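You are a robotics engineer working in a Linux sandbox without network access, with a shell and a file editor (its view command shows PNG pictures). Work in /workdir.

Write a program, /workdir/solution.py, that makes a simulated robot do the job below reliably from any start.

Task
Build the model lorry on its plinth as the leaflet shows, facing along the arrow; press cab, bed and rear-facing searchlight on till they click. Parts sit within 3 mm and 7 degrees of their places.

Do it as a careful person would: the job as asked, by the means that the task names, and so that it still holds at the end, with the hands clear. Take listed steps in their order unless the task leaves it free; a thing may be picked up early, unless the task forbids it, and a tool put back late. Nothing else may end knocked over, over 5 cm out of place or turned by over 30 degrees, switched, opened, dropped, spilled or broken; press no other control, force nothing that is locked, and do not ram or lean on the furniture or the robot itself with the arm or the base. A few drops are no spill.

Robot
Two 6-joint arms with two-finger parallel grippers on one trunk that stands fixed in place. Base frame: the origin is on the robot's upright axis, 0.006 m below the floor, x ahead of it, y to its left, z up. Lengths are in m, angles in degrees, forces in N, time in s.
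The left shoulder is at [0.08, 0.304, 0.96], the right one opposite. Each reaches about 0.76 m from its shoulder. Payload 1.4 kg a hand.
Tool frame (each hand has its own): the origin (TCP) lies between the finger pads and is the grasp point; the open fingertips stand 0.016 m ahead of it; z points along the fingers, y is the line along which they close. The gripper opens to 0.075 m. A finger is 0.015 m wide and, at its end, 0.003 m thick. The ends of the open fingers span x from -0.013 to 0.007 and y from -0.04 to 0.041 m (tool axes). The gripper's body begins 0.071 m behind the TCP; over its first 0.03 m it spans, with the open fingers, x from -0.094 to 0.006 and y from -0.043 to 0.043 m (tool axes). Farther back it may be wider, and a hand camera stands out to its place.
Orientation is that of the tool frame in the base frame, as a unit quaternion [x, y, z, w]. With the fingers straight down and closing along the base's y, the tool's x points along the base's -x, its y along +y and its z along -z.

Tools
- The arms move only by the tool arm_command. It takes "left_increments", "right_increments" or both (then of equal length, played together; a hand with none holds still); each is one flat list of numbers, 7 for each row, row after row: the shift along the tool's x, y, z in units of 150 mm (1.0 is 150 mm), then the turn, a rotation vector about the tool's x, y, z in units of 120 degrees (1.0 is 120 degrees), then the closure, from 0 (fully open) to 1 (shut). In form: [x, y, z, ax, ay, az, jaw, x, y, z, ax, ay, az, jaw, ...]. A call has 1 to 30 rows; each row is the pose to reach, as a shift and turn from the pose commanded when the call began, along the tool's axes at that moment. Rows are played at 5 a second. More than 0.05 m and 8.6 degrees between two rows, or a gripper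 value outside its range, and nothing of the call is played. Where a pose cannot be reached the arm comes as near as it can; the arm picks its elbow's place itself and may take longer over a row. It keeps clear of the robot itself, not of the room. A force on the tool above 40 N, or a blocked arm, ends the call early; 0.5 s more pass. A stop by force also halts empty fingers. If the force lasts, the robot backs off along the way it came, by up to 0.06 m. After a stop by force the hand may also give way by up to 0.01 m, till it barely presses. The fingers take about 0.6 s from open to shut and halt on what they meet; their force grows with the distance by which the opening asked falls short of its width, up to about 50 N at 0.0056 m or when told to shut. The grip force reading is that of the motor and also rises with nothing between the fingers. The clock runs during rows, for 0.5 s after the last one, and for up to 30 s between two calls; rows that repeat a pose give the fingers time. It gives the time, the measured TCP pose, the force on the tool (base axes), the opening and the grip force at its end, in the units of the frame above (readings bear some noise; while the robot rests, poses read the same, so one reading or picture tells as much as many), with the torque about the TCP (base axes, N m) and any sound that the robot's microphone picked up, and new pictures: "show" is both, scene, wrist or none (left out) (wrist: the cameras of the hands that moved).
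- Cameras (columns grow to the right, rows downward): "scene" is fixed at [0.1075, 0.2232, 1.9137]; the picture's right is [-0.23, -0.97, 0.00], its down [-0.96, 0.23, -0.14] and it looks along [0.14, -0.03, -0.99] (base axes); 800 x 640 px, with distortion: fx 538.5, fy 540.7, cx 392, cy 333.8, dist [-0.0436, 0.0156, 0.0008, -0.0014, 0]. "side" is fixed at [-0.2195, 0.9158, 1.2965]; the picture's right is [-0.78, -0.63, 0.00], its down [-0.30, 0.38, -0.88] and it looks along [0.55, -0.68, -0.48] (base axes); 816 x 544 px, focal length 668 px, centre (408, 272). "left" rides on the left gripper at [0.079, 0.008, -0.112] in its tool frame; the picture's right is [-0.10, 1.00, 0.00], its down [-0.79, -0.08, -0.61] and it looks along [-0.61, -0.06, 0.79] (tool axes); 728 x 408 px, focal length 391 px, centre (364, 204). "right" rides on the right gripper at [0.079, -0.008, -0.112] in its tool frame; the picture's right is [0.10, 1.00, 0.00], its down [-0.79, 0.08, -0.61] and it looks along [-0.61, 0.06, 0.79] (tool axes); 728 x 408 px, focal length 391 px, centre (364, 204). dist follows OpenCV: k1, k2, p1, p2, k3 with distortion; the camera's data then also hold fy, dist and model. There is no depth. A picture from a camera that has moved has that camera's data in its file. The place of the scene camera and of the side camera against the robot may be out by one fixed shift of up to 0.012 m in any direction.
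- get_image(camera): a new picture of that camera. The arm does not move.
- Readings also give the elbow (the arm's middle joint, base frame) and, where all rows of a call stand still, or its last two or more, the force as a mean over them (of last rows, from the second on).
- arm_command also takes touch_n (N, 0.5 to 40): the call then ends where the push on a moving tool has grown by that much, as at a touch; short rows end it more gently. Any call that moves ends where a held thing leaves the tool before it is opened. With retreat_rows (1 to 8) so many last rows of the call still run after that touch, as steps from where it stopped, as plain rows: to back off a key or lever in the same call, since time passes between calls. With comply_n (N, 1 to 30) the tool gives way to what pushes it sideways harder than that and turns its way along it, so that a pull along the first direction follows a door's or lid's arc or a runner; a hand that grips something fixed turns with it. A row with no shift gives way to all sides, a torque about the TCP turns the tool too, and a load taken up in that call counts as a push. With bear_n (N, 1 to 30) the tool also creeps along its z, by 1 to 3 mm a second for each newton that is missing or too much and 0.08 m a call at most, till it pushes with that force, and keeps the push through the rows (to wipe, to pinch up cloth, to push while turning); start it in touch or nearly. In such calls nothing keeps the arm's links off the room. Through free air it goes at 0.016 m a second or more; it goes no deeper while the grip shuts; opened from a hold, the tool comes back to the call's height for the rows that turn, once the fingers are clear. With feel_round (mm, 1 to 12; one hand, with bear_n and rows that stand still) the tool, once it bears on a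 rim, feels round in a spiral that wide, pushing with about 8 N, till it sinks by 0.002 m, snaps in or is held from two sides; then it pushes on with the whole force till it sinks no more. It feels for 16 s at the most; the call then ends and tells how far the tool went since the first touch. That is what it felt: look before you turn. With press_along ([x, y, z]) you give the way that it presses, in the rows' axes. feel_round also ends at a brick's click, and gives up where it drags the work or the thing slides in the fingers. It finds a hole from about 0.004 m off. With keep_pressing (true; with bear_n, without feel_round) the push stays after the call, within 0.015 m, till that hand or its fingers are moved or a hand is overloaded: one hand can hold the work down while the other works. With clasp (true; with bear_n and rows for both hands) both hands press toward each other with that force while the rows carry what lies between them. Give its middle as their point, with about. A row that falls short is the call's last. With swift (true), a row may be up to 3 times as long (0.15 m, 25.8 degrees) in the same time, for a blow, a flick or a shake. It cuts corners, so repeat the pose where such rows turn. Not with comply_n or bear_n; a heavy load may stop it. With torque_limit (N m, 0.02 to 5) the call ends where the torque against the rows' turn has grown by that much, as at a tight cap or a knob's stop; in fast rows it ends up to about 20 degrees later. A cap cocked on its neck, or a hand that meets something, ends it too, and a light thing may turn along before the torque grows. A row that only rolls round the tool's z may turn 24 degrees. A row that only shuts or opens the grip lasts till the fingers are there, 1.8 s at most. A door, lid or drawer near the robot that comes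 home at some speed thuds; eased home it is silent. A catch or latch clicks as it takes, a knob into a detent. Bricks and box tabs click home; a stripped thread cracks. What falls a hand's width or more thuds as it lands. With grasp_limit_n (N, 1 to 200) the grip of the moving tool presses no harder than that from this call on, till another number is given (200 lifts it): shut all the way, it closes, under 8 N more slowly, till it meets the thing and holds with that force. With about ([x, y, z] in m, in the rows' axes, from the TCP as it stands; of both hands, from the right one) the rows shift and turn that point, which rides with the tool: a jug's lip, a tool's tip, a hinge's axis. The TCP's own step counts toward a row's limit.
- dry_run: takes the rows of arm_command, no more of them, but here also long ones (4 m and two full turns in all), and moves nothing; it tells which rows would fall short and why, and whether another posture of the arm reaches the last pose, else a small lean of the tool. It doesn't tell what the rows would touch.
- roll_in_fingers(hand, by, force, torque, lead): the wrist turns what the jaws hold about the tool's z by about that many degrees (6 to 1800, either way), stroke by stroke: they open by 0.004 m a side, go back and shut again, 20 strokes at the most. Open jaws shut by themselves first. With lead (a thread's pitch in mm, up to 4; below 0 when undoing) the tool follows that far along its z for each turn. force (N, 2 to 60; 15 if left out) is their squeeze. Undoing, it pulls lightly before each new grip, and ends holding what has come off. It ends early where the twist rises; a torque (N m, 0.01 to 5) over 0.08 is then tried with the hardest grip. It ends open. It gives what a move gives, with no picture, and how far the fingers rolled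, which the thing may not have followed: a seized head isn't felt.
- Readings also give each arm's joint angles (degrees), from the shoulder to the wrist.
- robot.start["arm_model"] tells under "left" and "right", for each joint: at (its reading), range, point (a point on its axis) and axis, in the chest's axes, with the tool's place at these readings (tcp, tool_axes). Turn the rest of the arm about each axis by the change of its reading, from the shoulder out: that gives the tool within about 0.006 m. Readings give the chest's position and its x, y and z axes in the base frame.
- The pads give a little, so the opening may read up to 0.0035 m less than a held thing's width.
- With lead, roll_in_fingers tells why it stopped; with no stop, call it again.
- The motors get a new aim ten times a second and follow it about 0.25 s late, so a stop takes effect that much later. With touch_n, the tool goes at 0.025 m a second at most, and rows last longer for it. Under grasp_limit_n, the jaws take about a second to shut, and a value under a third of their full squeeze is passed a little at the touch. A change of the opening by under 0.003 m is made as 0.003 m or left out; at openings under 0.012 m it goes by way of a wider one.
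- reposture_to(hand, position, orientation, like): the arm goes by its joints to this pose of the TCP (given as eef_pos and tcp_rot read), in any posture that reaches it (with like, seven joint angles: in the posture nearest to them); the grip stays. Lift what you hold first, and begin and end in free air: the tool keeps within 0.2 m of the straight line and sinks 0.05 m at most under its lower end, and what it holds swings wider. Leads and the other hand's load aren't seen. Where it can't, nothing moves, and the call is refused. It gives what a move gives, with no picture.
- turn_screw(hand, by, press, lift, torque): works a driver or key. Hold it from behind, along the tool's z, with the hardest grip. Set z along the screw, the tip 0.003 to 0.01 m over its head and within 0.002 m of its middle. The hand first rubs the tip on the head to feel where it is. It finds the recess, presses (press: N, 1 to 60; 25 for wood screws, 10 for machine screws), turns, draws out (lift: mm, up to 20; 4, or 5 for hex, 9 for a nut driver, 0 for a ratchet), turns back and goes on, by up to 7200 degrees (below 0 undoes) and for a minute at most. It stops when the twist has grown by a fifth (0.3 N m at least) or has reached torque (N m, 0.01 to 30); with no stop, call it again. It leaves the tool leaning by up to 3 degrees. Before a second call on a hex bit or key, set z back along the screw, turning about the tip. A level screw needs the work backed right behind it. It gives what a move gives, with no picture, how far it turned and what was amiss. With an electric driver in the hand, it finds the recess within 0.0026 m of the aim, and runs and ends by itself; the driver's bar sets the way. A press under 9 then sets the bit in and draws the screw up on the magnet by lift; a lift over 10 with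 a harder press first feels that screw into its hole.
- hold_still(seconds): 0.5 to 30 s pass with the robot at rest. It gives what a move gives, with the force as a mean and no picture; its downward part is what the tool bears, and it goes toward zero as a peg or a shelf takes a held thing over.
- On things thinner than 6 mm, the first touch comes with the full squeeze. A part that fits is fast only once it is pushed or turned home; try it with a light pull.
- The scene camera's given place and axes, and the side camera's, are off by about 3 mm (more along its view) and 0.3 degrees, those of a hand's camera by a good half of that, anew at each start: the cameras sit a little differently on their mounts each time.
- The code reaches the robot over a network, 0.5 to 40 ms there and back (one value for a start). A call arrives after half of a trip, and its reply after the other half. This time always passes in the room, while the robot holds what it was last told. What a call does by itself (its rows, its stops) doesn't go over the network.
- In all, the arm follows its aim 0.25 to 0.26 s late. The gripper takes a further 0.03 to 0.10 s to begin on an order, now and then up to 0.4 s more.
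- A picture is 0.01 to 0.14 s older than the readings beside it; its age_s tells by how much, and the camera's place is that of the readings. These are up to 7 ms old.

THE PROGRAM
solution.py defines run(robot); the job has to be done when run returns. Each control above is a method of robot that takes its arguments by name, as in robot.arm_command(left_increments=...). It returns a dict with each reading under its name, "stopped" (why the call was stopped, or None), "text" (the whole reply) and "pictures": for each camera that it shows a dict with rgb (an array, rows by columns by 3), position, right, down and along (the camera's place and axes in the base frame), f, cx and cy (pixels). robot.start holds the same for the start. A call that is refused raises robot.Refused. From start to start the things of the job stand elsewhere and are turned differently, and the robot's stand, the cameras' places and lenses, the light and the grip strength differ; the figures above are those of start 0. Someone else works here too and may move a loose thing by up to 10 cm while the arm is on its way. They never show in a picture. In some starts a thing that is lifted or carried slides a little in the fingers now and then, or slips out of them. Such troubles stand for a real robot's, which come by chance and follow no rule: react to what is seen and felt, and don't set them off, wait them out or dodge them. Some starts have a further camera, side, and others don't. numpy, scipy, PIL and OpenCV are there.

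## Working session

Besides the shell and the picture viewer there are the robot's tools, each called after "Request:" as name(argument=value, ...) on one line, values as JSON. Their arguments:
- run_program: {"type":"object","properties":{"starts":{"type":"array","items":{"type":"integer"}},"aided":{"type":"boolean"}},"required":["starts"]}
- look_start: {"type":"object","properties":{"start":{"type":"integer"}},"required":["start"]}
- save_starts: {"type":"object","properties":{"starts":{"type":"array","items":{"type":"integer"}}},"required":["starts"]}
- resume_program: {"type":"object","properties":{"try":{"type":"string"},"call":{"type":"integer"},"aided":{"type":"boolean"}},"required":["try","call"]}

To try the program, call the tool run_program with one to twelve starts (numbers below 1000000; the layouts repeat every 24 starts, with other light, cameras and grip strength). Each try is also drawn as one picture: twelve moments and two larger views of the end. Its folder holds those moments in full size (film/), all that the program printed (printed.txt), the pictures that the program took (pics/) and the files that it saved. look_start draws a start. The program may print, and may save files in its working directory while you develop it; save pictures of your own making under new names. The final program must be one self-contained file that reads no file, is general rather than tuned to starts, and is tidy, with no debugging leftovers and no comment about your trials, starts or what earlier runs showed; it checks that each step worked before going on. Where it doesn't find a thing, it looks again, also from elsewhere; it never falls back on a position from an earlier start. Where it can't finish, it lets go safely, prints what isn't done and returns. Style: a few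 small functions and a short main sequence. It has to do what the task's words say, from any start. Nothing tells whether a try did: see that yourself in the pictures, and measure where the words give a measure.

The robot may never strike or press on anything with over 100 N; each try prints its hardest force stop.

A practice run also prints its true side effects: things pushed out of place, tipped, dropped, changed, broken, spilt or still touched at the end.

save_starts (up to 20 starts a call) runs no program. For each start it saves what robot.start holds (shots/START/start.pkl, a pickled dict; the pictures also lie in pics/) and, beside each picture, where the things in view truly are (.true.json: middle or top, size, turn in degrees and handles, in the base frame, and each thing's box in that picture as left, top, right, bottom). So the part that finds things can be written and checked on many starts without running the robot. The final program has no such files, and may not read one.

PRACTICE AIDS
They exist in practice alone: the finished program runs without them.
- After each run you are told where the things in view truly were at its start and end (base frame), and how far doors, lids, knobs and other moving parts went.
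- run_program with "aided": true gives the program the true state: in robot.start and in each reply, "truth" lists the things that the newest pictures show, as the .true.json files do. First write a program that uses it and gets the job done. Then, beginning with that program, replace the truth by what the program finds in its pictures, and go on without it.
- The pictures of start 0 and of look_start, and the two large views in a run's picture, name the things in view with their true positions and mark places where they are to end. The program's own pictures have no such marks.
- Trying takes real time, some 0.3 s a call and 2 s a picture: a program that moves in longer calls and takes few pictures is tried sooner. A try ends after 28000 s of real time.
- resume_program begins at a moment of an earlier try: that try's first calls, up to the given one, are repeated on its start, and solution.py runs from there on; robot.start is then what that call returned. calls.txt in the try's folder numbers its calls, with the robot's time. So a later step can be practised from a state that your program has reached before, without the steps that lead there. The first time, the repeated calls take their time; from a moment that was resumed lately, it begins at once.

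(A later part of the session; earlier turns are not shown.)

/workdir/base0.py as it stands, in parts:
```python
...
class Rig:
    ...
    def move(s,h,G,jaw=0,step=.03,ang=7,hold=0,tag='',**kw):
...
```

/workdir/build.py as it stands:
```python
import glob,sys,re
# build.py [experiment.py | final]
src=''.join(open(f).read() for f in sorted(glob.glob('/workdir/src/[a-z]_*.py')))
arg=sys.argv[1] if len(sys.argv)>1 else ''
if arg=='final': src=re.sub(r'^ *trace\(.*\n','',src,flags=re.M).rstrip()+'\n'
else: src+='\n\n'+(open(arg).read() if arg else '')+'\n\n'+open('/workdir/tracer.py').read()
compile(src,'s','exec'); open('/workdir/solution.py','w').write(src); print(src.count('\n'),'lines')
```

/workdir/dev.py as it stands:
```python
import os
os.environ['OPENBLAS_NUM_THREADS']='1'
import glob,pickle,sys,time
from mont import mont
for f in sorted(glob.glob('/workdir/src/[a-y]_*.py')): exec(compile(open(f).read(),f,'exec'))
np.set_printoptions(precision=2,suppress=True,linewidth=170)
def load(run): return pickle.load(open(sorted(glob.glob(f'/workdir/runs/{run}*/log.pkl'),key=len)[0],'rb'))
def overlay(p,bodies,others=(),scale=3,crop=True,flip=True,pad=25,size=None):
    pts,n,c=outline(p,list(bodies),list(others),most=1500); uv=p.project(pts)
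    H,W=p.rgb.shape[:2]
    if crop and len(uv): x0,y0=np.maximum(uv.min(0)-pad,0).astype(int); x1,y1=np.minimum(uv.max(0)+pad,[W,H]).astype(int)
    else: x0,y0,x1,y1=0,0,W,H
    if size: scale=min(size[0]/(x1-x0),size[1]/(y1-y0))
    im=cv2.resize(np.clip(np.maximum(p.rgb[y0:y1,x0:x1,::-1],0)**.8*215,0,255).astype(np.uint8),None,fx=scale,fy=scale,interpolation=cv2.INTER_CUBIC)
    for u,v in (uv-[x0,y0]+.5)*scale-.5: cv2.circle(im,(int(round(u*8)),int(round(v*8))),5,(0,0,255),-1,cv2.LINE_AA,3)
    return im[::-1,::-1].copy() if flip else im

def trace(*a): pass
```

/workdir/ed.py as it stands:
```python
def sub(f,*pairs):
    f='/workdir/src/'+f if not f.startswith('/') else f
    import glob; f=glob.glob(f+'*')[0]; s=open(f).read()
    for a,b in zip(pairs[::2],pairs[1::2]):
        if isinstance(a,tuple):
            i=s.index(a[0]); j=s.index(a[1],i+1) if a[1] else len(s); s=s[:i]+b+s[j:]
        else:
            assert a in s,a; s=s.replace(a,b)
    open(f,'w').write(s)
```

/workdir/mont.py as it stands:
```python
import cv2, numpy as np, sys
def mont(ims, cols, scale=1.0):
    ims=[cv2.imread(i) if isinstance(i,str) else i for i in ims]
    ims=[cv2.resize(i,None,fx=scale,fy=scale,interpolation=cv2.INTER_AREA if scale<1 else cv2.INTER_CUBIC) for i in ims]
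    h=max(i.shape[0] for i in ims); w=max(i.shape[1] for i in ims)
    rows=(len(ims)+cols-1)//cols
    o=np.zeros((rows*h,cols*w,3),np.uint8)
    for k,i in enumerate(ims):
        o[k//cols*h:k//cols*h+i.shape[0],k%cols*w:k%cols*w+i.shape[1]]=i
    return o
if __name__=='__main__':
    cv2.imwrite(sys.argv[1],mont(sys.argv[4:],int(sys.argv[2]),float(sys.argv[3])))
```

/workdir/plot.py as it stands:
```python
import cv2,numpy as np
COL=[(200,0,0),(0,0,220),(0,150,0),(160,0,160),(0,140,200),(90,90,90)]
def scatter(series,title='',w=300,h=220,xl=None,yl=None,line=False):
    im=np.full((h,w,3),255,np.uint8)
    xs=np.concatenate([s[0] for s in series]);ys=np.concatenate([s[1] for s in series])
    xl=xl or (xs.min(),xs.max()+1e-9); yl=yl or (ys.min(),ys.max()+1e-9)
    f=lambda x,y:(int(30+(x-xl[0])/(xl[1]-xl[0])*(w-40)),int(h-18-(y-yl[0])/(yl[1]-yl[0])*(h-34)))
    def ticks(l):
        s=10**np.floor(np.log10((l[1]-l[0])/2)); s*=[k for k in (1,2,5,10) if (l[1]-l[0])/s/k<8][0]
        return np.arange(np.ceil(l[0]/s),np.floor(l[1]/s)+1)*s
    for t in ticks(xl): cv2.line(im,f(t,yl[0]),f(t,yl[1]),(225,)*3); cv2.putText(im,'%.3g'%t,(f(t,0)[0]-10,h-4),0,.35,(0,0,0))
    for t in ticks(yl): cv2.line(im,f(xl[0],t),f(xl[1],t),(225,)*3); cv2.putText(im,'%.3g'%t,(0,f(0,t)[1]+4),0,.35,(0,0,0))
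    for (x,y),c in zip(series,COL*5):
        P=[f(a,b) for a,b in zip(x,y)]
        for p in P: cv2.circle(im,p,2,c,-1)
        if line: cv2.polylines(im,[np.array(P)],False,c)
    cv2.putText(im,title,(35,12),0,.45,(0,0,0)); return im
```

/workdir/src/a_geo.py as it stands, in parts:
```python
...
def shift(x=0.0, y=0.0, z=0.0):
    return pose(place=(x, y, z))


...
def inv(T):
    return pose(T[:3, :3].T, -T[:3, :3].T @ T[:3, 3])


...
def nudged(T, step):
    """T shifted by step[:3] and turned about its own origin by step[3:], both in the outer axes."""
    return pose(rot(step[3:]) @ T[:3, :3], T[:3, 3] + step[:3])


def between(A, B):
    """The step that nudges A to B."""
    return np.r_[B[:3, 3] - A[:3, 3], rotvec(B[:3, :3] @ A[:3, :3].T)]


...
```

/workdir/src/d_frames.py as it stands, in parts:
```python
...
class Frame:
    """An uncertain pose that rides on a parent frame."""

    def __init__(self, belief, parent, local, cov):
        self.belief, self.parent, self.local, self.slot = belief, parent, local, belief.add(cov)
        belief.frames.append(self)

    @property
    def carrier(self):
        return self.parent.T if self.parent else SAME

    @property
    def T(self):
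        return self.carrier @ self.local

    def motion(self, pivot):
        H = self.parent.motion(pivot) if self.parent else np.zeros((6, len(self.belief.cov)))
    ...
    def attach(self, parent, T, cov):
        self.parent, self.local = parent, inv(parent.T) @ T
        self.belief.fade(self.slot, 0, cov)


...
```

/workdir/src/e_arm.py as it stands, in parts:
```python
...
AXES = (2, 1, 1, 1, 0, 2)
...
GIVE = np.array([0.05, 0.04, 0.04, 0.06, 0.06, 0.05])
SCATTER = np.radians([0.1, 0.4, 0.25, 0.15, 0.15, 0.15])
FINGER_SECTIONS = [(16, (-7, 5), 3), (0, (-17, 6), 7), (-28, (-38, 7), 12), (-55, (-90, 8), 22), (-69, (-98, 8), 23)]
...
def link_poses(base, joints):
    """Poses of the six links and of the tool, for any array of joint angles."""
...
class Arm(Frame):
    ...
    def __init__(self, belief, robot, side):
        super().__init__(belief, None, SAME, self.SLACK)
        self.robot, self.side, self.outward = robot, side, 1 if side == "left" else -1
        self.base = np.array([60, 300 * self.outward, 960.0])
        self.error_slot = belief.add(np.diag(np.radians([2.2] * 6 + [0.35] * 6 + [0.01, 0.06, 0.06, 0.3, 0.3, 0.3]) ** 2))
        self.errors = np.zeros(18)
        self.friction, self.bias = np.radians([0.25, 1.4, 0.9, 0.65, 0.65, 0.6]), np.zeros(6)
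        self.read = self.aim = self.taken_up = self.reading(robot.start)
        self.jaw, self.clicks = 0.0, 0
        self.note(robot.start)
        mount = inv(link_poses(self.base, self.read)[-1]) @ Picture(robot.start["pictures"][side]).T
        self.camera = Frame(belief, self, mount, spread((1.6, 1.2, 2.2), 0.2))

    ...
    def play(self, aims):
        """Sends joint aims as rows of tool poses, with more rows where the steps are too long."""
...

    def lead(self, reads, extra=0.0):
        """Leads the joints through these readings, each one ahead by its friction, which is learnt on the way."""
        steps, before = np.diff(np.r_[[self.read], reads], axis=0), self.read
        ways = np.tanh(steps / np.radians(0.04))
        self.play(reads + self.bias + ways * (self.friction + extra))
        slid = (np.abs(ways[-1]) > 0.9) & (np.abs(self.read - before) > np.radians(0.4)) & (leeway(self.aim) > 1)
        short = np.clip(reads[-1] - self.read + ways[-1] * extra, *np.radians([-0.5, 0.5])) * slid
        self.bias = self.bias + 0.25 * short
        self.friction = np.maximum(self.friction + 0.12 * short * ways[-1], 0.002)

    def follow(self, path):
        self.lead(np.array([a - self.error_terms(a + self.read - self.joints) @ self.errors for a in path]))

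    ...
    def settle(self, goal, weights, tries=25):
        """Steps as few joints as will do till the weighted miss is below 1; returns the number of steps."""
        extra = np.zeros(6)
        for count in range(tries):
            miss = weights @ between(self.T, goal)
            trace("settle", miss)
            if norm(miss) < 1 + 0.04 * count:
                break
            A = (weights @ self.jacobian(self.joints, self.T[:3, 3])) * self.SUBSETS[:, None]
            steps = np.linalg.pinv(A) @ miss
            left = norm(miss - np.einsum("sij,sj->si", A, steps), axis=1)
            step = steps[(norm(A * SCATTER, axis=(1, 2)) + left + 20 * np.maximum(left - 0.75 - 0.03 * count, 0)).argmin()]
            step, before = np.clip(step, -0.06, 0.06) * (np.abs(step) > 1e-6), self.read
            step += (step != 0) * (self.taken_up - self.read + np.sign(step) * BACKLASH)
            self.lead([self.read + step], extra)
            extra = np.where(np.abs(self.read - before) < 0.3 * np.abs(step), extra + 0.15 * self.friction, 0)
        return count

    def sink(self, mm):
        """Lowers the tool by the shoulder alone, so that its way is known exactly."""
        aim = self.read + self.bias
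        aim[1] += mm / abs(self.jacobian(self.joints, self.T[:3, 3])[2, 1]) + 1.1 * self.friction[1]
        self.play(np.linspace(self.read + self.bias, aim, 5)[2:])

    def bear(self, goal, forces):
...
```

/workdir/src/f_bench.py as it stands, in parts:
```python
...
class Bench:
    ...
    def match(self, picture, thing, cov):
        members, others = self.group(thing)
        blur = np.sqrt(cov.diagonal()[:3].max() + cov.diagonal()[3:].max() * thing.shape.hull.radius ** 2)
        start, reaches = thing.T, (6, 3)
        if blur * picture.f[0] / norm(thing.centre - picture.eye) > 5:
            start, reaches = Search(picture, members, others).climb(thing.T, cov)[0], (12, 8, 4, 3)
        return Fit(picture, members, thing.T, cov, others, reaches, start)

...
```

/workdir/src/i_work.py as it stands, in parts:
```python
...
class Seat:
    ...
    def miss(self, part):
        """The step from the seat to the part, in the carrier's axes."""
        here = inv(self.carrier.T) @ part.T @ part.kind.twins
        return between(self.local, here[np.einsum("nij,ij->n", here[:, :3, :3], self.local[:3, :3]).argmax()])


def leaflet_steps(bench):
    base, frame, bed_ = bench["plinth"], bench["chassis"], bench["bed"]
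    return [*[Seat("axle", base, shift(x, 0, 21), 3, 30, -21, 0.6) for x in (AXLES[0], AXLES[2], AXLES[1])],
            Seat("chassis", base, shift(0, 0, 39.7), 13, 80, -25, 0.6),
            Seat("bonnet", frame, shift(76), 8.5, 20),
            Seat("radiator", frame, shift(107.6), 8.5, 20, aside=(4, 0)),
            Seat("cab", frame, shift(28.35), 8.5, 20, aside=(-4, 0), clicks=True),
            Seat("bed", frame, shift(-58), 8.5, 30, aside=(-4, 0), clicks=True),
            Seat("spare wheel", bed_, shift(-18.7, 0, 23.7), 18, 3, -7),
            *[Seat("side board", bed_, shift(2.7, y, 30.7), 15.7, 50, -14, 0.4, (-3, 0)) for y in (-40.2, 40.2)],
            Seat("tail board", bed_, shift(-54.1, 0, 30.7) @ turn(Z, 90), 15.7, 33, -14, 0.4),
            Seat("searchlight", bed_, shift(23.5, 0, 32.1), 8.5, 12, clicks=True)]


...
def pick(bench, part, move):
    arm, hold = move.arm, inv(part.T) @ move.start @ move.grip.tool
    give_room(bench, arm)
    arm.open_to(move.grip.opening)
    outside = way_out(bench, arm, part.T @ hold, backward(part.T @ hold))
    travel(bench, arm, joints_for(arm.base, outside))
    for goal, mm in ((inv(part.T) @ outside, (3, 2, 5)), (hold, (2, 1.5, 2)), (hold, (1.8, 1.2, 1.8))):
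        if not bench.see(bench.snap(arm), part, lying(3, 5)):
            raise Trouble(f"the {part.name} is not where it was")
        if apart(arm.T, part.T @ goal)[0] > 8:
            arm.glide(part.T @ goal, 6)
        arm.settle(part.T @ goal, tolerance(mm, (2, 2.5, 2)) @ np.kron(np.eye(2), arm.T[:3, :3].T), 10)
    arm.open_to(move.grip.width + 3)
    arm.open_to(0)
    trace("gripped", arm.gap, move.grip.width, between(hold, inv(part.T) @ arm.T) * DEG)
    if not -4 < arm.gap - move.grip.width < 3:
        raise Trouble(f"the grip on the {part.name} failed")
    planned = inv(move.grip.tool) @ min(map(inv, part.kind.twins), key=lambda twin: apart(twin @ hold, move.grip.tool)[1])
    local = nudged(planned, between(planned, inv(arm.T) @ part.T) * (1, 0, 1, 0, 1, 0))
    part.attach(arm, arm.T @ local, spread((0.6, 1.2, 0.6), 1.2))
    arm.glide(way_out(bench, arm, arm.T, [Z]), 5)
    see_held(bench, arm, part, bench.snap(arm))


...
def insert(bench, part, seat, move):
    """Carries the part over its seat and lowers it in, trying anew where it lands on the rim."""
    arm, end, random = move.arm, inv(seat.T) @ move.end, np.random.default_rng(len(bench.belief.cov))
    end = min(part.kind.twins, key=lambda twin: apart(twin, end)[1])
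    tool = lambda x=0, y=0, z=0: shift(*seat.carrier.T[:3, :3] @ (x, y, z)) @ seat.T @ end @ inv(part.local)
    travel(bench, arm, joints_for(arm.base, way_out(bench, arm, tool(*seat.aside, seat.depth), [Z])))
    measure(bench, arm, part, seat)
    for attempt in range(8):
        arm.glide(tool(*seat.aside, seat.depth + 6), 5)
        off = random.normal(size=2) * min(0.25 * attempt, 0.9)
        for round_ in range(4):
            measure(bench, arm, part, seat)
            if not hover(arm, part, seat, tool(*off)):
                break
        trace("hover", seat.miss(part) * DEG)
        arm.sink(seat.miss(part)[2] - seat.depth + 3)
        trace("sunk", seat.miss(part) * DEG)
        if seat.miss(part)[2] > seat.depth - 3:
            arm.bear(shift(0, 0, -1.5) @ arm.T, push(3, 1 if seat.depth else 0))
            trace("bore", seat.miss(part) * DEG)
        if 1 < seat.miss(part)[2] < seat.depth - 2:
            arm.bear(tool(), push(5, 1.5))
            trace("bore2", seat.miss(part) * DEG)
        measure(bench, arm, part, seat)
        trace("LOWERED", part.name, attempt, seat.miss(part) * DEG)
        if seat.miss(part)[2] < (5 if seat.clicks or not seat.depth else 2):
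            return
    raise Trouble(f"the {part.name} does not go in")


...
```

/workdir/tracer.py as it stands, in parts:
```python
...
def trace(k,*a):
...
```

Request:
run_program(starts=[0,1])

```text
start 0: the program ran to its end; ended at 447 s after 283 calls; force stops 0; side effects: lorry bonnet is still touched; picture: runs/010_start0/film.png
truly, at the start (base frame, m): wheel axle middle [0.264, 0.182, 0.767], turned 6.0 degrees; wheel axle middle [0.452, 0.456, 0.767], turned 127.0 degrees; wheel axle middle [0.452, 0.626, 0.767], turned 0.0 degrees; lorry chassis middle [0.252, 0.461, 0.764], turned -75.0 degrees; model radiator middle [0.577, 0.029, 0.766], turned 88.0 degrees; lorry bonnet middle [0.455, -0.31, 0.764], turned 100.0 degrees; spare wheel middle [0.113, 0.498, 0.753], turned -135.0 degrees; side board middle [0.532, -0.09, 0.768], turned -100.0 degrees; side board middle [0.568, -0.097, 0.768], turned -100.0 degrees; tail board middle [0.603, -0.103, 0.768], turned -100.0 degrees; lorry cab middle [0.363, -0.183, 0.77], turned 162.0 degrees; lorry bed middle [0.358, 0.019, 0.772], turned 142.0 degrees; searchlight middle [0.545, -0.25, 0.764], turned -56.0 degrees; slotted block middle [0.568, -0.097, 0.755], turned -100.0 degrees; leaflet middle [0.689, 0.324, 0.879], turned -75.0 degrees
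truly, at the end (base frame, m): wheel axle middle [0.397, 0.277, 0.781], turned 104.0 degrees; wheel axle middle [0.437, 0.118, 0.781], turned 104.0 degrees; wheel axle middle [0.425, 0.164, 0.781], turned -76.0 degrees; lorry chassis middle [0.415, 0.207, 0.793], turned -76.0 degrees; model radiator middle [0.577, 0.029, 0.766], turned 88.0 degrees; lorry bonnet middle [0.379, 0.297, 0.842], turned 146.0 degrees; spare wheel middle [0.113, 0.498, 0.753], turned -135.0 degrees; side board middle [0.532, -0.09, 0.768], turned -100.0 degrees; side board middle [0.568, -0.097, 0.768], turned -100.0 degrees; tail board middle [0.603, -0.103, 0.768], turned -100.0 degrees; lorry cab middle [0.363, -0.183, 0.77], turned 162.0 degrees; lorry bed middle [0.358, 0.019, 0.772], turned 142.0 degrees; searchlight middle [0.545, -0.25, 0.764], turned -56.0 degrees; leaflet middle [0.689, 0.324, 0.879], turned -75.0 degrees; slotted block middle [0.568, -0.097, 0.755], turned -100.0 degrees
^^^^^^
  File "solution.py", line 1444, in insert
    arm.glide(tool(*seat.aside, seat.depth + 6), 5)
    ~~~~~~~~~^^^^^^^^^^^^^^^^^^^^^^^^^^^^^^^^^^^^^^
  File "solution.py", line 879, in glide
    raise Trouble(f"the {self.side} arm does not reach")
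<run_path>.Trouble: the left arm does not reach

start 1: the program ran to its end; ended at 295 s after 161 calls; force stops 0; side effects: lorry axle2 is still touched; picture: runs/010_start1/film.png
truly, at the start (base frame, m): wheel axle middle [0.405, 0.188, 0.758], turned -84.0 degrees; wheel axle middle [0.484, 0.314, 0.758], turned 82.0 degrees; wheel axle middle [0.494, 0.439, 0.758], turned -153.0 degrees; lorry chassis middle [0.24, 0.326, 0.755], turned -75.0 degrees; model radiator middle [0.216, -0.036, 0.757], turned 108.0 degrees; lorry bonnet middle [0.32, -0.06, 0.755], turned -103.0 degrees; spare wheel middle [0.512, 0.053, 0.744], turned 174.0 degrees; side board middle [0.517, -0.289, 0.759], turned -89.0 degrees; side board middle [0.553, -0.289, 0.759], turned -89.0 degrees; tail board middle [0.589, -0.288, 0.759], turned -89.0 degrees; lorry cab middle [0.39, -0.296, 0.761], turned -6.0 degrees; lorry bed middle [0.258, -0.234, 0.762], turned 69.0 degrees; searchlight middle [0.417, -0.396, 0.755], turned -76.0 degrees; slotted block middle [0.553, -0.289, 0.746], turned -89.0 degrees
truly, at the end (base frame, m): wheel axle middle [0.406, 0.064, 0.772], turned -85.0 degrees; wheel axle middle [0.419, -0.101, 0.774], turned -82.0 degrees; wheel axle middle [0.408, -0.038, 0.779], turned 109.0 degrees; lorry chassis middle [0.24, 0.326, 0.755], turned -75.0 degrees; model radiator middle [0.216, -0.036, 0.757], turned 108.0 degrees; lorry bonnet middle [0.32, -0.06, 0.755], turned -103.0 degrees; spare wheel middle [0.512, 0.053, 0.744], turned 174.0 degrees; side board middle [0.517, -0.289, 0.759], turned -89.0 degrees; side board middle [0.553, -0.289, 0.759], turned -89.0 degrees; tail board middle [0.589, -0.288, 0.759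], turned -89.0 degrees; lorry cab middle [0.39, -0.296, 0.761], turned -6.0 degrees; lorry bed middle [0.258, -0.234, 0.762], turned 69.0 degrees; searchlight middle [0.417, -0.396, 0.755], turned -76.0 degrees; leaflet middle [0.705, -0.041, 0.87], turned -84.0 degrees; slotted block middle [0.553, -0.289, 0.746], turned -89.0 degrees
^^^^^^
  File "solution.py", line 1444, in insert
    arm.glide(tool(*seat.aside, seat.depth + 6), 5)
    ~~~~~~~~~^^^^^^^^^^^^^^^^^^^^^^^^^^^^^^^^^^^^^^
  File "solution.py", line 879, in glide
    raise Trouble(f"the {self.side} arm does not reach")
<run_path>.Trouble: the left arm does not reach
```

```bash
cd /workdir; cat > lg.py <<'E'
import sys,re
# lg.py run from to [all]
run=sys.argv[1]; a=int(sys.argv[2]) if len(sys.argv)>2 else 0; b=int(sys.argv[3]) if len(sys.argv)>3 else 99999; full=len(sys.argv)>4
r,s=run.split('_'); n=0
for l in open(f'/workdir/runs/{int(r):03d}_start{s}/log.txt'):
    m=re.match(r' *(\d+) +(\d+) (.*)',l)
    if not m: 
        if b==99999 and (not l.startswith(' ') or 'File' in l): print(l.rstrip()[:160])
        continue
    if not a<=int(m[1])<=b: continue
    t=re.sub(r'\s+',' ',m[3]).replace('[ ','[').replace(' ]',']').replace('. ',' ').replace('.]',']').strip()
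    if t.startswith('settle') and not full: n+=1; continue
    print(m[1],('(s%d) '%(n-1) if n>1 else '')+t[:200]); n=0
E
python3 lg.py 10_0 29; tail -1 runs/010_start0/log.txt
```

```text
29 see r plinth 0.94 1805 [-5.5 -1 -0.8 0 0.1 0.4]
29 calibrated right [-0.2 1 -0.4 2.7 0.2 1.4 0.2 -0.1 -0.2 0 -0.1 0 0 0 0 0.2 -0 -0] 746.03 [401.9 203.4 758.8]
33 find l axle 0.57 0.56 0.03 [250 184.2 766.5] [0 0 1]
33 see l axle 0.79 523 [0 -0.1 -0.2 -0 -0 0]
33 see l axle 0.79 524 [0 -0 -0 -0 -0 -0]
33 PLAN axle 2.9 [('l', 12, 0)]
37 see l axle 0.81 642 [0.9 -1.8 -0.1 -0.1 -0.3 -0.2]
40 (s2) see l axle 0.78 615 [-0.7 0.3 -0.1 0.1 -0 -0.1]
43 (s1) see l axle 0.65 749 [-0.2 0.3 0.1 0.1 -0.1 0]
45 gripped 11.0 12 [-0.4 0.7 -1.1 -0.1 0.1 -0.1]
47 see l axle 0.72 584 [-0.3 -0.1 0.1 0.1 -0.4 0]
49 see l axle 0.73 583 [-0 -0 0 0.2 0.1 -0]
49 see l plinth 0.97 958 [0.7 -0.1 -0.6 -0.1 -0.1 -0]
51 see l axle 0.74 585 [-0 -0 0 0.1 0 -0]
51 see l plinth 0.95 863 [0.1 0.4 0.2 -0 -0 -0.1]
56 (s4) see l axle 0.73 582 [-0 -0 0 0.1 0 -0]
56 see l plinth 0.95 891 [-0.5 -0.1 0 -0 0.1 -0]
56 hover [-0.7 -1.6 5.7 -0.1 -0.2 0]
57 sunk [-0.8 -2.1 3 -0.1 -0.2 0]
58 bore [-1.4 -4.3 2.5 -0.6 -0.1 0]
59 see l axle 0.73 583 [-0 -0 -0 0.1 -0 -0]
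59 see l plinth 0.95 826 [0.6 0.1 -0.3 -0 -0 -0]
59 LOWERED axle 0 [-1.3 -3.8 2.7 -0.7 -0.2 0]
61 see l axle 0.70 579 [-0 -0 -0 0 0 -0]
61 see l plinth 0.93 959 [0.3 -0.1 0.8 -0 -0.1 -0]
63 (s1) see l axle 0.72 581 [0 -0 0 0 0 -0]
63 see l plinth 0.94 884 [-0.2 0.2 -0.1 0.1 0 -0]
63 hover [-0.9 -1.6 5.9 -0.5 -0.3 0.3]
64 sunk [-0.6 -0.7 2.6 -0.2 -0.5 0.5]
65 bore [-1.9 -5 1.8 -1.1 -0.2 0.5]
66 see l axle 0.71 588 [-0 -0 -0 0.1 -0.2 -0]
66 see l plinth 0.94 801 [0.1 -0.1 -0.4 -0.1 0 -0]
66 LOWERED axle 1 [-1.8 -4.9 2.1 -1.3 -0.2 0.5]
68 see l axle 0.69 582 [0 0 -0 0 -0 -0]
68 see l plinth 0.94 967 [-0.4 0.1 0.5 0 0 0]
71 (s2) see l axle 0.72 580 [0 -0 -0 0 -0 -0]
71 see l plinth 0.94 903 [0 0.1 -0 0 0 0]
71 hover [-1.2 -1.6 5.6 -0.2 0.2 0.1]
72 sunk [-0.4 1.8 1.9 0.8 -0 0.1]
73 bore [-0.4 1.9 2 0.9 -0.1 0.1]
74 see l axle 0.72 580 [0 -0 0.1 -0.1 0.3 -0]
74 see l plinth 0.94 949 [0.1 -0 -0.4 -0 0 0]
74 LOWERED axle 2 [-0.3 2 2.3 1.2 -0.1 0.1]
76 see l axle 0.72 581 [-0 -0 0 0 0.1 -0]
76 see l plinth 0.94 955 [0.8 0 0.5 -0 -0.1 0]
82 (s5) see l axle 0.73 579 [-0 -0 0 0 0 -0]
82 see l plinth 0.95 884 [-0.6 -0 -0.5 -0 0 -0.1]
82 hover [-1.2 -2.1 7.3 -0.3 0.3 0.1]
83 sunk [0.1 2.2 2.2 0.9 -0.1 0.2]
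84 bore [-0 2.3 2.3 1 -0.1 0.2]
85 see l axle 0.73 581 [0 -0 -0 -0 0.2 0]
85 see l plinth 0.94 948 [0.2 -0 -0.2 -0 -0 0]
85 LOWERED axle 3 [0 2.5 2.4 1.2 -0.1 0.2]
87 see l axle 0.72 580 [0 -0 -0 -0 0 0]
87 see l plinth 0.94 949 [0.2 0.1 0.6 0 -0 0]
90 (s2) see l axle 0.73 580 [-0 -0 -0 0 0 0]
90 see l plinth 0.95 851 [-0.5 0.1 -0.3 0 0.1 -0]
96 (s5) see l axle 0.73 579 [0 0 -0 0 0 0]
96 see l plinth 0.96 849 [0.2 -0 -0 -0 0 -0]
96 hover [-0.5 -3.1 6.8 -0.5 0 -0]
97 sunk [0.6 0.8 2.6 0.7 -0.3 -0]
98 bore [0.6 1 2.5 0.7 -0.3 -0]
99 see l axle 0.66 586 [0 -0 0 -0 0.2 -0]
99 see l plinth 0.93 941 [0.1 -0.1 -0.2 -0 -0 0]
99 LOWERED axle 4 [0.6 1 2.6 0.9 -0.3 -0]
101 see l axle 0.71 584 [0 -0 -0 -0 0 -0]
101 see l plinth 0.94 957 [-0 -0.1 0.6 -0 -0 -0]
104 (s2) see l axle 0.73 585 [0 -0 0 0 -0 -0]
104 see l plinth 0.96 863 [-0.2 -0.1 -0.3 -0 0 0]
104 hover [-0.4 -2.4 7.4 -0.2 0 0.1]
105 sunk [0.4 -0.1 2.2 0.6 -0.2 0.1]
106 bore [0 -1.2 -0.1 0.2 -0.1 0]
107 see l axle 0.68 585 [-0 -0 -0 0 -0 -0]
107 see l plinth 0.93 899 [0.2 0 -0.1 -0 0 0]
107 LOWERED axle 5 [0.1 -1 -0.1 0.2 -0.1 0]
112 see l plinth 0.94 906 [-0.1 0.1 -0 0 -0 0]
112 see l axle 0.73 631 [-0.1 -0.4 -0.3 0.5 0.1 -0]
112 PLACED axle [-0.3 -1 -0.2 0.1 -0.7 0]
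117 find l axle 0.66 0.66 [435.4 459.5 766.1] [-0 0 1]
117 see l axle 0.80 452 [-0 0 0.1 -0.1 -0.1 0]
117 see l axle 0.80 452 [-0 0 0 -0.1 -0.1 -0]
117 PLAN axle 2.9 [('l', 12, 0)]
120 see l axle 0.79 615 [1.5 -0.2 -1.3 -0.1 0.1 -0.1]
122 (s1) see l axle 0.78 628 [0.6 -0.4 0.7 0.1 -0 -0]
128 (s4) see l axle 0.65 744 [0.3 0.1 0.5 0.1 0.1 -0.1]
130 gripped 11.0 12 [0.3 -0.4 -1.4 -0.6 0.3 0]
132 see l axle 0.73 586 [0.4 -0.1 0.2 0.3 0 -0]
134 see l axle 0.72 587 [0 -0 0 0.1 0.1 -0]
134 see l plinth 0.86 809 [2.3 0.7 -0.6 -0.3 -0.2 0.2]
136 see l axle 0.74 585 [-0 -0 0 0.1 0 -0]
136 see l plinth 0.89 619 [-0.8 -1.1 0.4 -0.1 -0 -0.2]
139 (s2) see l axle 0.73 585 [-0 -0 0 0.1 0 -0]
139 see l plinth 0.86 657 [-0.2 0 0.3 -0 -0 -0.2]
139 hover [-1.1 -1.3 6.5 0.1 -0.2 0.2]
140 sunk [0.3 0.6 0.8 0.7 -0.7 0.3]
141 bore [-0.8 -0.6 -0.1 0.5 -0.4 0.3]
142 see l axle 0.68 587 [-0 -0 -0 0 -0.1 0]
142 see l plinth 0.84 685 [-0.3 -0 -0.2 -0 0.1 -0.1]
142 LOWERED axle 0 [-0.8 -0.9 0.1 0.4 -0.5 0.3]
147 see l plinth 0.85 559 [-0.2 0 0.6 -0 -0 -0]
147 see l axle 0.71 632 [-0.3 0.5 -0.2 0.5 -0.1 -0.2]
147 PLACED axle [-0.3 -0.8 0 0.1 -0.9 0.2]
154 find l axle 0.60 0.59 0.07 [435.1 630.3 766.4] [-0 -0 1]
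154 see l axle 0.75 570 [-0 0 -0.1 0.1 -0.1 -0]
154 see l axle 0.75 570 [0 -0 0 0 -0.1 0]
154 PLAN axle 3.4 [('l', 12, 9)]
157 see l axle 0.77 645 [1.7 -0.6 0.7 -0 -0.1 -0.2]
161 (s3) see l axle 0.77 637 [-0 -0 0.3 -0 0.1 -0]
165 (s2) see l axle 0.65 769 [0.1 0.4 1 -0 0.1 0]
168 (s1) gripped 11.0 12 [1.3 -0.6 -0.7 -0.5 -0.2 -0.1]
170 see l axle 0.73 615 [0.1 0.3 -0.2 0.3 0.3 0]
172 see l axle 0.72 617 [-0 0 0 0.1 0 0]
172 see l plinth 0.82 440 [0.1 1.8 -0.7 0.1 0 0.1]
174 see l axle 0.69 617 [-0 0 0 0 0 0]
174 see l plinth 0.73 552 [0.5 -0.1 -0.1 -0.1 -0 -0]
178 (s3) see l axle 0.67 616 [-0 0 0 0 0 0]
178 see l plinth 0.73 562 [0.1 -0.2 0 -0.1 -0.1 0.1]
181 (s2) see l axle 0.67 616 [-0 0 0 0 0 0]
181 see l plinth 0.73 534 [-0 0.2 0.1 -0 -0 -0]
181 hover [-1.3 -1.7 6.2 -0.2 -0.2 -0.2]
182 sunk [0.3 0.7 0.5 0.6 -0.7 -0.1]
183 bore [-0.8 -0.9 0.1 0.2 -0.4 -0.1]
184 see l axle 0.63 618 [-0 0 -0 0 -0 0]
184 see l plinth 0.74 650 [0 -0 -0.3 -0 0 -0]
184 LOWERED axle 0 [-0.7 -0.8 0.3 0.2 -0.5 -0.1]
189 see l plinth 0.74 419 [-0.4 -1 0.3 -0 -0.1 -0.2]
189 see l axle 0.74 560 [-0.1 -0.1 -0.4 0.5 0.1 -0.1]
189 PLACED axle [-0.8 -0.7 0.1 0.1 -0.9 -0.2]
195 find l chassis 0.51 0.15 0.07 [240.1 457.3 771] [0 0 1]
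195 see l chassis 0.77 872 [-0.7 0.1 1.4 -0.4 0.4 -0.1]
195 see l chassis 0.78 872 [-0.1 0 0.2 -0.1 0.1 -0]
195 PLAN chassis 3.3 [('l', 50, 1)]
199 see l chassis 0.97 411 [-1.7 -1.1 -0.3 -0.6 -0.2 -0.5]
202 (s1) see l chassis 0.98 422 [0.8 0.3 0.1 -0 -0.2 -0]
204 see l chassis 0.88 367 [0.2 -0.2 0 0.1 -0 -0]
206 gripped 49.4 50 [0 -0.8 -0.7 0.1 0 -0.2]
208 see l chassis 0.90 341 [0 -0.1 0.2 -0 0.8 0.4]
210 see l chassis 0.88 338 [-0 -0 0.1 -0.1 -0 -0]
210 see l plinth 0.82 116 [0.7 0.7 -0.1 0 -0 0.1]
212 see l chassis 0.84 328 [-0 -0 0.1 -0.1 -0 -0]
212 see l plinth 0.71 189 [-0.3 0.3 -0 0 0 -0]
215 (s2) see l chassis 0.84 328 [-0 -0 0 -0 -0 -0]
215 see l plinth 0.75 183 [-0.1 -0.1 0.3 -0 0.1 0]
220 (s4) see l chassis 0.85 328 [-0 0 0 -0 -0 -0]
220 see l plinth 0.76 180 [0.1 -0.2 0 -0 0 0]
220 hover [-0.7 -0.4 15.3 0.1 -0.2 0]
221 sunk [-0 0.4 11.1 0.6 -0.5 0]
222 bore [-2.2 1 5.5 0.8 0.2 -0]
223 bore2 [0.2 0.4 -0.5 -0.1 -0.1 0]
224 see l chassis 0.78 321 [0 -0.1 0 -0.1 -0 0]
224 see l plinth 0.82 268 [-0.3 -0.1 -0.2 0 0 0.1]
224 LOWERED chassis 0 [0.1 0.1 -0.3 -0.1 0 -0]
229 see l plinth 0.68 378 [-0.4 0.2 0.8 0.2 0.1 0.1]
229 see l chassis 0.83 399 [0.5 -1.8 -0.3 -0 -0.1 -0.1]
229 PLACED chassis [-1.5 -0 -0.1 -0.2 0 -0.1]
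234 find r bonnet 0.57 0.56 0.25 [440.8 -313 745] [0 -0 1]
234 see r bonnet 0.75 480 [0.1 0.6 -1 0 0.1 0.1]
234 see r bonnet 0.74 484 [0 0.1 -0.1 0.1 0 0]
234 PLAN bonnet 11.5 [('r', 47, 0), ('l', 47, 0)]
237 see r bonnet 0.88 695 [1.2 0.3 -1.7 -0 -0.1 0.3]
239 (s1) see r bonnet 0.88 704 [0.7 -0 0.1 0 -0 0.2]
242 (s1) see r bonnet 0.75 900 [0.2 -0 -0.2 0.1 -0 0.1]
246 (s2) gripped 46.3 47 [0.5 1.4 -1.1 0.9 0.1 0.8]
248 see r bonnet 0.70 862 [0.2 -0.8 -0.2 0.2 -0 -0.2]
251 doubted
251 see r bonnet 0.80 830 [-1.1 0.6 -1.8 1.3 2.1 0.1]
253 see r bonnet 0.74 833 [0 -0 0 -0 -0 0]
255 (s1) see r bonnet 0.70 831 [0 -0 0 -0.1 -0 0]
255 hover [1.3 1.5 4.3 0.6 -0.1 0.2]
256 sunk [1.2 1 0.5 0.4 -0.1 0.5]
257 bore [1.3 1.8 0.6 0.6 -0.1 0.5]
258 see r bonnet 0.70 829 [0 -0 0 -0 -0 -0]
258 LOWERED bonnet 0 [1.3 1.8 0.6 0.6 -0.1 0.5]
268 find l bonnet 0.72 0.72 0.24 [274.1 120.9 745.6] [0 -0 1]
268 see l bonnet 1.00 338 [-0 0.2 -0.1 0.4 -0 -0]
268 see l bonnet 1.00 334 [-0 0 -0 0.1 0 0]
268 PLAN bonnet 2.6 [('l', 47, 0)]
271 see l bonnet 0.92 681 [1.1 -0.8 -0.4 -0.2 -0.1 0.1]
273 (s1) see l bonnet 0.91 695 [-0.3 0.7 0 -0.1 0 -0.1]
276 (s1) see l bonnet 0.83 885 [-0.3 -0.6 0.2 -0 0 0]
278 gripped 46.3 47 [0 1.5 -1 0.7 0.1 0]
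280 see l bonnet 0.83 834 [0 -0.2 0 -0.4 0.1 0]
283 see l bonnet 0.80 831 [-0 0 0 -0 0 -0]
283 see l chassis 0.73 696 [-0.1 0.8 -0.2 0.4 0 -0]
283 Traceback (most recent call last):
  File "solution.py", line 1571, in run
  File "solution.py", line 1524, in run
  File "solution.py", line 1500, in mount
  File "solution.py", line 1444, in insert
  File "solution.py", line 879, in glide
<run_path>.Trouble: the left arm does not reach

283 END cpu 45
 283  410 END cpu 45
```

```bash
cd /workdir && cat > jd.py <<'E'
from dev import *
r,s=sys.argv[1].split('_'); D=pickle.load(open(f'runs/{int(r):03d}_start{s}/data.pkl','rb')); dg=np.degrees; last={}
f=lambda v,p=1:' '.join('%.*f'%(p,x) for x in v)
for c,side,read,aim,F,bias,fr,gap in D:
    if int(sys.argv[2])<=c<=int(sys.argv[3]): print(c,side[0],'d',f(dg(read-last[side]),2),'| lag',f(dg(aim-read)),'| F',f(F[:3],0),*(['| q',f(dg(read),0),'| b',f(dg(bias)),'f',f(dg(fr))] if c==int(sys.argv[3]) else []))
    last[side]=read
E
python3 jd.py 10_0 55 73; python3 jd.py 10_0 280 283; python3 lg.py 10_1 150 | head -20; python3 jd.py 10_1 155 161
cat > an3.py <<'E'
from dev import *
from plot import scatter
S=[[] for _ in range(6)]
for run in sys.argv[1:]:
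  r,s=run.split('_'); D=pickle.load(open(f'runs/{int(r):03d}_start{s}/data.pkl','rb'))
  for sd in ('left','right'):
    base=np.array([60,300 if sd=='left' else -300,960.]); rows=[]
    for c,side,read,aim,F,bias,fr,gap in D:
        if side!=sd: continue
        L=np.array(link_poses(base,read)); ax=L[range(6),:3,AXES]; J=np.c_[np.cross(ax,L[6,:3,3]-L[:6,:3,3])/1000,ax]
        rows.append(np.r_[np.degrees(aim-read),J@F])
    rows=np.array(rows); rows=rows[np.abs(rows[:,:6]).max(1)<25]
    for j in range(6): S[j].append((rows[:,j],rows[:,6+j]))
cv2.imwrite('v/a.png',mont([scatter(S[j],f'tau vs lag J{j+1}',380,280) for j in range(6)],3))
E
python3 an3.py 10_0 10_1
```

```text
55 l d -0.10 0.02 -0.02 -0.71 -0.09 -0.15 | lag 0.1 -0.1 -0.2 -0.8 0.2 0.0 | F -2 0 0
57 l d -0.09 0.52 0.04 -0.37 0.01 0.01 | lag 0.1 1.6 -0.3 0.3 0.1 -0.1 | F -5 0 4
58 l d -0.00 0.05 -0.01 -0.62 -0.03 -0.00 | lag 0.1 1.4 0.5 -1.2 -0.1 -0.1 | F -2 -0 5
60 l d 0.20 -0.86 0.11 1.50 0.38 0.31 | lag 0.3 -1.3 0.3 0.9 1.0 0.6 | F 5 0 -3
62 l d -0.08 0.06 0.10 -0.79 -0.44 -0.62 | lag 0.1 -0.2 -0.3 -0.6 -0.6 -0.5 | F -2 1 -1
64 l d -0.02 0.62 0.06 -0.20 0.05 -0.18 | lag 0.1 1.5 -0.3 0.2 0.1 0.2 | F -5 -0 2
65 l d -0.09 0.02 0.02 -1.09 -0.04 0.00 | lag 0.1 1.4 0.5 -0.6 -0.1 0.0 | F 2 -0 5
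67 l d 0.46 -0.43 -0.49 2.51 0.84 1.02 | lag 0.2 -1.6 -0.9 0.8 0.8 0.5 | F 1 -0 -3
69 l d -0.11 0.09 0.07 -1.00 -0.06 -0.32 | lag 0.1 -0.3 -0.3 -0.5 0.1 -0.8 | F 0 0 -1
70 l d -0.13 -0.00 -0.01 0.38 0.01 -0.04 | lag 0.1 -0.2 -0.2 0.8 0.1 -0.0 | F -2 -0 -1
72 l d 0.06 0.80 0.02 0.22 0.08 0.03 | lag -0.1 1.2 -0.2 -0.1 0.0 -0.1 | F -4 1 3
73 l d 0.07 0.00 -0.00 -0.11 -0.07 0.03 | lag -0.1 1.4 0.5 -1.6 -0.2 -0.1 | F -3 -1 4 | q -1 34 107 37 2 -15 | b 0.0 -0.2 -0.2 0.1 0.1 -0.1 f 0.3 1.1 0.7 0.8 0.8 0.7
281 l d 31.68 -14.74 3.08 12.93 0.95 125.52 | lag 0.3 0.7 0.7 -1.1 0.0 0.5 | F -0 -0 2
282 l d 0.02 0.91 1.20 -2.11 0.00 0.07 | lag 0.3 0.6 0.7 -1.1 0.0 0.4 | F -0 -1 2
151 see l axle 0.78 622 [1 -0.8 -0.2 -0 -0.2 -0.1]
155 (s2) see l axle 0.63 742 [-0.1 0 -0.3 0 -0 -0.1]
157 gripped 10.9 12 [-1 -1 -0.4 -0.8 0.7 0.1]
159 see l axle 0.72 569 [-0.3 -0.4 -0.2 0 -0.1 -0.1]
161 see l axle 0.71 553 [0 0 0 -0.2 -0.1 0.1]
161 see l plinth 0.75 501 [0.1 1.9 0.2 0.1 0.2 0.3]
161 Traceback (most recent call last):
  File "solution.py", line 1571, in run
  File "solution.py", line 1524, in run
  File "solution.py", line 1500, in mount
  File "solution.py", line 1444, in insert
  File "solution.py", line 879, in glide
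<run_path>.Trouble: the left arm does not reach

161 END cpu 32
156 l d -0.04 0.01 -0.01 -0.03 -0.16 -0.02 | lag -0.2 -0.2 -0.2 0.2 -0.6 -0.0 | F 4 2 -1
157 l d -0.00 0.00 -0.01 -0.01 0.00 0.00 | lag -0.2 -0.2 -0.2 0.2 -0.6 -0.0 | F 3 2 -0
158 l d 0.18 -2.01 -1.11 4.09 0.25 0.03 | lag 0.1 -1.8 -0.9 0.4 0.1 -0.1 | F -1 0 -3
160 l d -56.97 -5.46 9.26 -9.16 7.94 41.10 | lag 0.1 0.5 0.4 -1.9 -0.1 0.8 | F 0 -0 1
```

View /workdir/v/a.png

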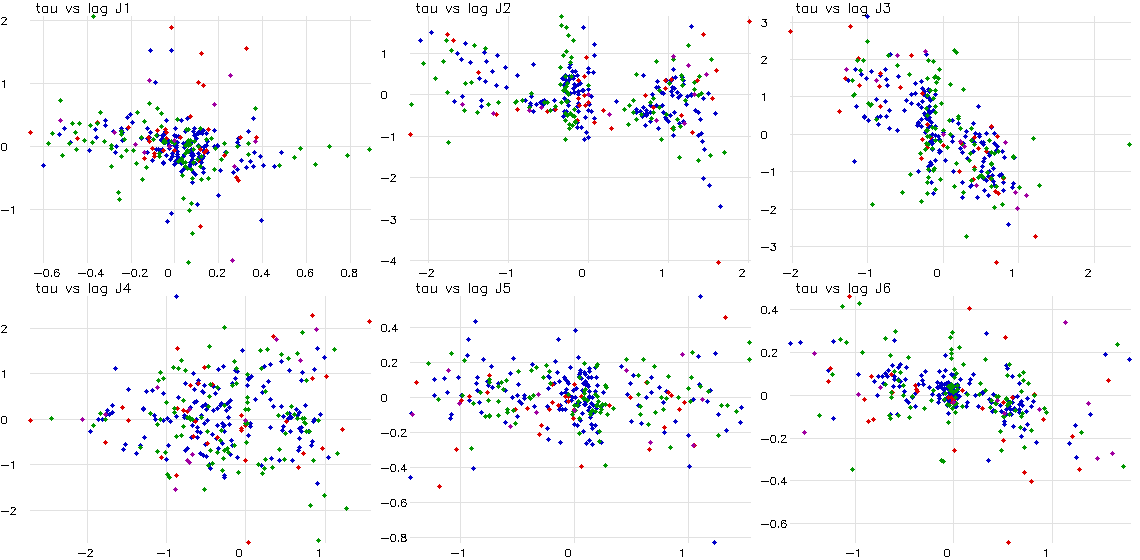

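```bash
cd /workdir && cat > ov.py <<'E'
import sys,glob,cv2
from mont import mont
# ov.py cols scale run:call,call ...
fs=[]
for a in sys.argv[3:]:
    run,cs=a.split(':'); r,s=run.split('_')
    for c in cs.split(','):
        c,_,k=c.partition('.'); g=sorted(glob.glob(f'/workdir/runs/{int(r):03d}_start{s}/ov/{int(c):04d}_*.jpg')); fs+=[g[int(k)]] if k else g
cv2.imwrite('/workdir/v/a.png',mont(fs,int(sys.argv[1]),float(sys.argv[2])))
E
python3 ov.py 4 0.9 10_0:56,184.0,195.1,220,229.1,242,248,251,283; ls runs/010_start0/pics | tail -3
```

```text
313_left.png
317_left.json
317_left.png
```

View /workdir/v/a.png

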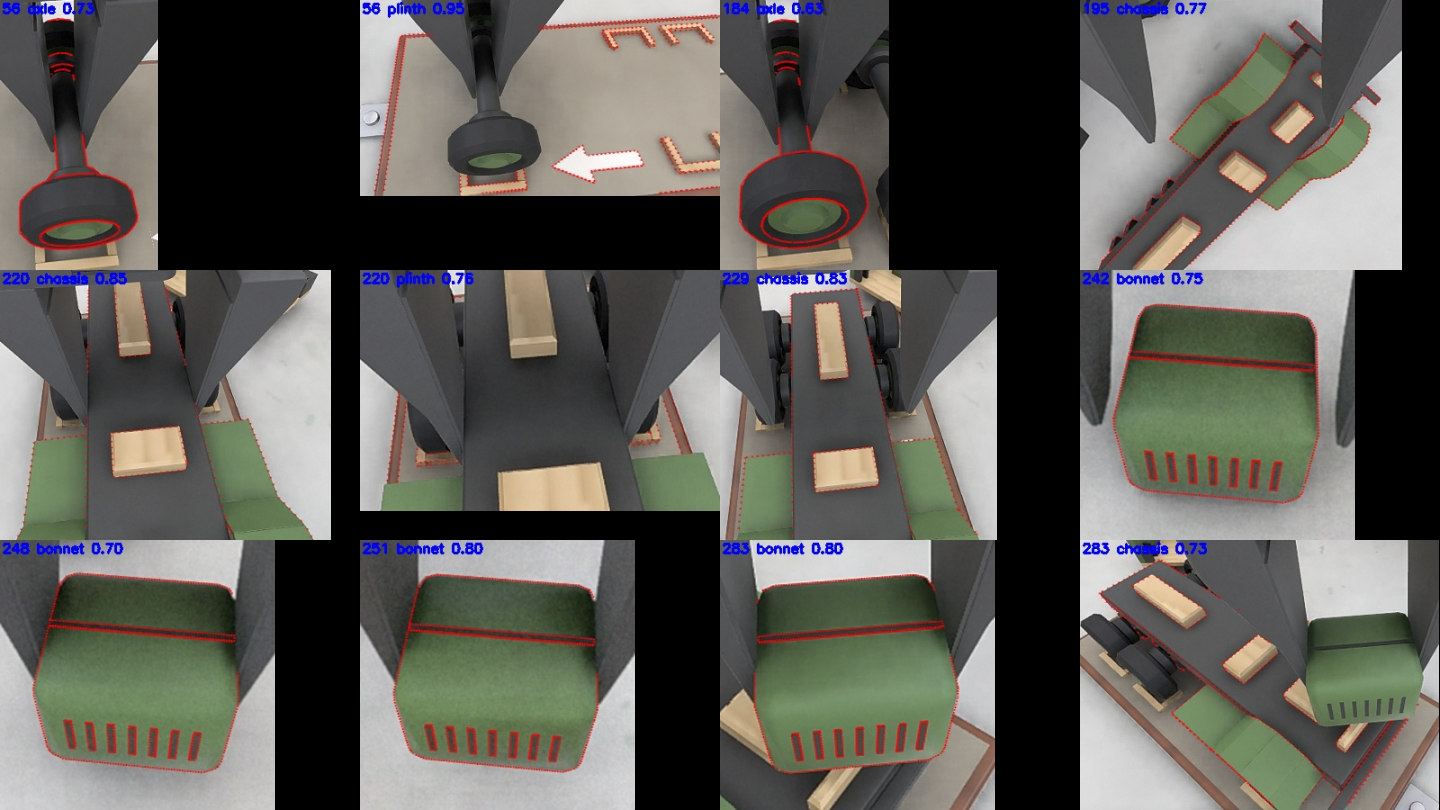

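```bash
cd /workdir && cat > /tmp/e.py <<'E'
import sys; sys.path.insert(0,'/workdir')
from ed import sub
sub('e_',
('    def lead(','    def follow'),'''    def lead(self, reads, ahead):
        """Leads the joints through these readings, each one ahead of its friction, and then takes the load off."""
        ways = np.tanh(np.diff(np.r_[[self.read], reads], axis=0) / np.radians(0.04))
        aims = reads + self.bias + ways * ahead
        self.play([*aims, aims[-1], reads[-1] + self.bias])

''',
'@ self.errors for a in path]))','@ self.errors for a in path]), 0.85 * self.friction)',
('            self.lead([self.read + step], extra)','        return count'),'''            self.lead([before + step], self.friction + extra)
            trace("data", self.side, step, self.read - before, self.bias, self.friction, extra)
            stuck = np.abs(self.read - before) < 0.3 * np.abs(step)
            short = np.clip(before + step - self.read + np.sign(step) * extra, -0.01, 0.01) * (step != 0) * ~stuck
            self.bias = self.bias + 0.25 * short
            self.friction = np.clip(self.friction + 0.2 * short * np.sign(step), FRICTION / 2, FRICTION * 2)
            extra = np.where(stuck, np.minimum(extra + 0.2 * self.friction, FRICTION), 0)
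''',
'self.friction, self.bias = np.radians([0.25, 1.4, 0.9, 0.65, 0.65, 0.6]), np.zeros(6)','self.friction, self.bias = FRICTION, np.radians([0, -0.25, -0.15, 0, 0, 0])',
'SCATTER =','FRICTION = np.radians([0.3, 1.5, 1.0, 0.7, 0.7, 0.65])\nSCATTER =',
'''        self.play(np.linspace(self.read + self.bias, aim, 5)[2:])
''','''        wobble = [(0, 0, 0, np.cos(a), np.sin(a), np.sin(2 * a)) for a in np.arange(8 if shaking else 0) * np.pi / 4]
        self.play([*np.linspace(self.aim, aim, 5)[2:], *[aim + 2 * self.friction * w for w in wobble], aim])
''',
'def sink(self, mm)','def sink(self, mm, shaking=False)','1.1 * self.friction[1]','self.friction[1]')
sub('i_',
('    planned = inv(move','    part.attach(arm'),'''    planned = inv(move.grip.tool)
    local = nudged(planned, between(planned, inv(arm.T) @ part.like(arm.T @ planned)) * (1, 0, 1, 0, 1, 0))
''',
('        here = inv(self.carrier.T)','\n\n\ndef leaflet_steps'),'        return between(self.local, inv(self.carrier.T) @ part.like(self.T))',
'shift(x, 0, 21), 3, 30','shift(x, 0, 21), 1.5, 30',
('        if seat.miss(part)[2] > seat.depth - 3:','            trace("bore",'),'''        if seat.miss(part)[2] > max(seat.depth - 3, 1):
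            arm.sink(6, shaking=seat.depth > 0)
''')
sub('d_','''    @property
    def rest(''','''    def like(self, T):
        """Of the poses that look the same as its own, the one that is turned most like T."""
        poses = self.T @ self.kind.twins
        return poses[np.einsum("nij,ij->n", poses[:, :3, :3], T[:3, :3]).argmax()]

    @property
    def rest(''')
sub('/workdir/lg.py',"    print(m[1],","""    if t.startswith('see') and not full:
        v=re.search(r'([01]\\.\\d\\d) \\d+ \\[(.*)\\]',t); x=[abs(float(k)) for k in v[2].split()]
        if float(v[1])>=.62 and max(x)<3: continue
    if t.startswith('find') and not full and float(re.search(r'(-?\\d\\.\\d\\d)|$',t)[1] or 0)>.35: continue
    print(m[1],""")
E
python3 /tmp/e.py; python3 build.py
```

```text
1580 lines
```

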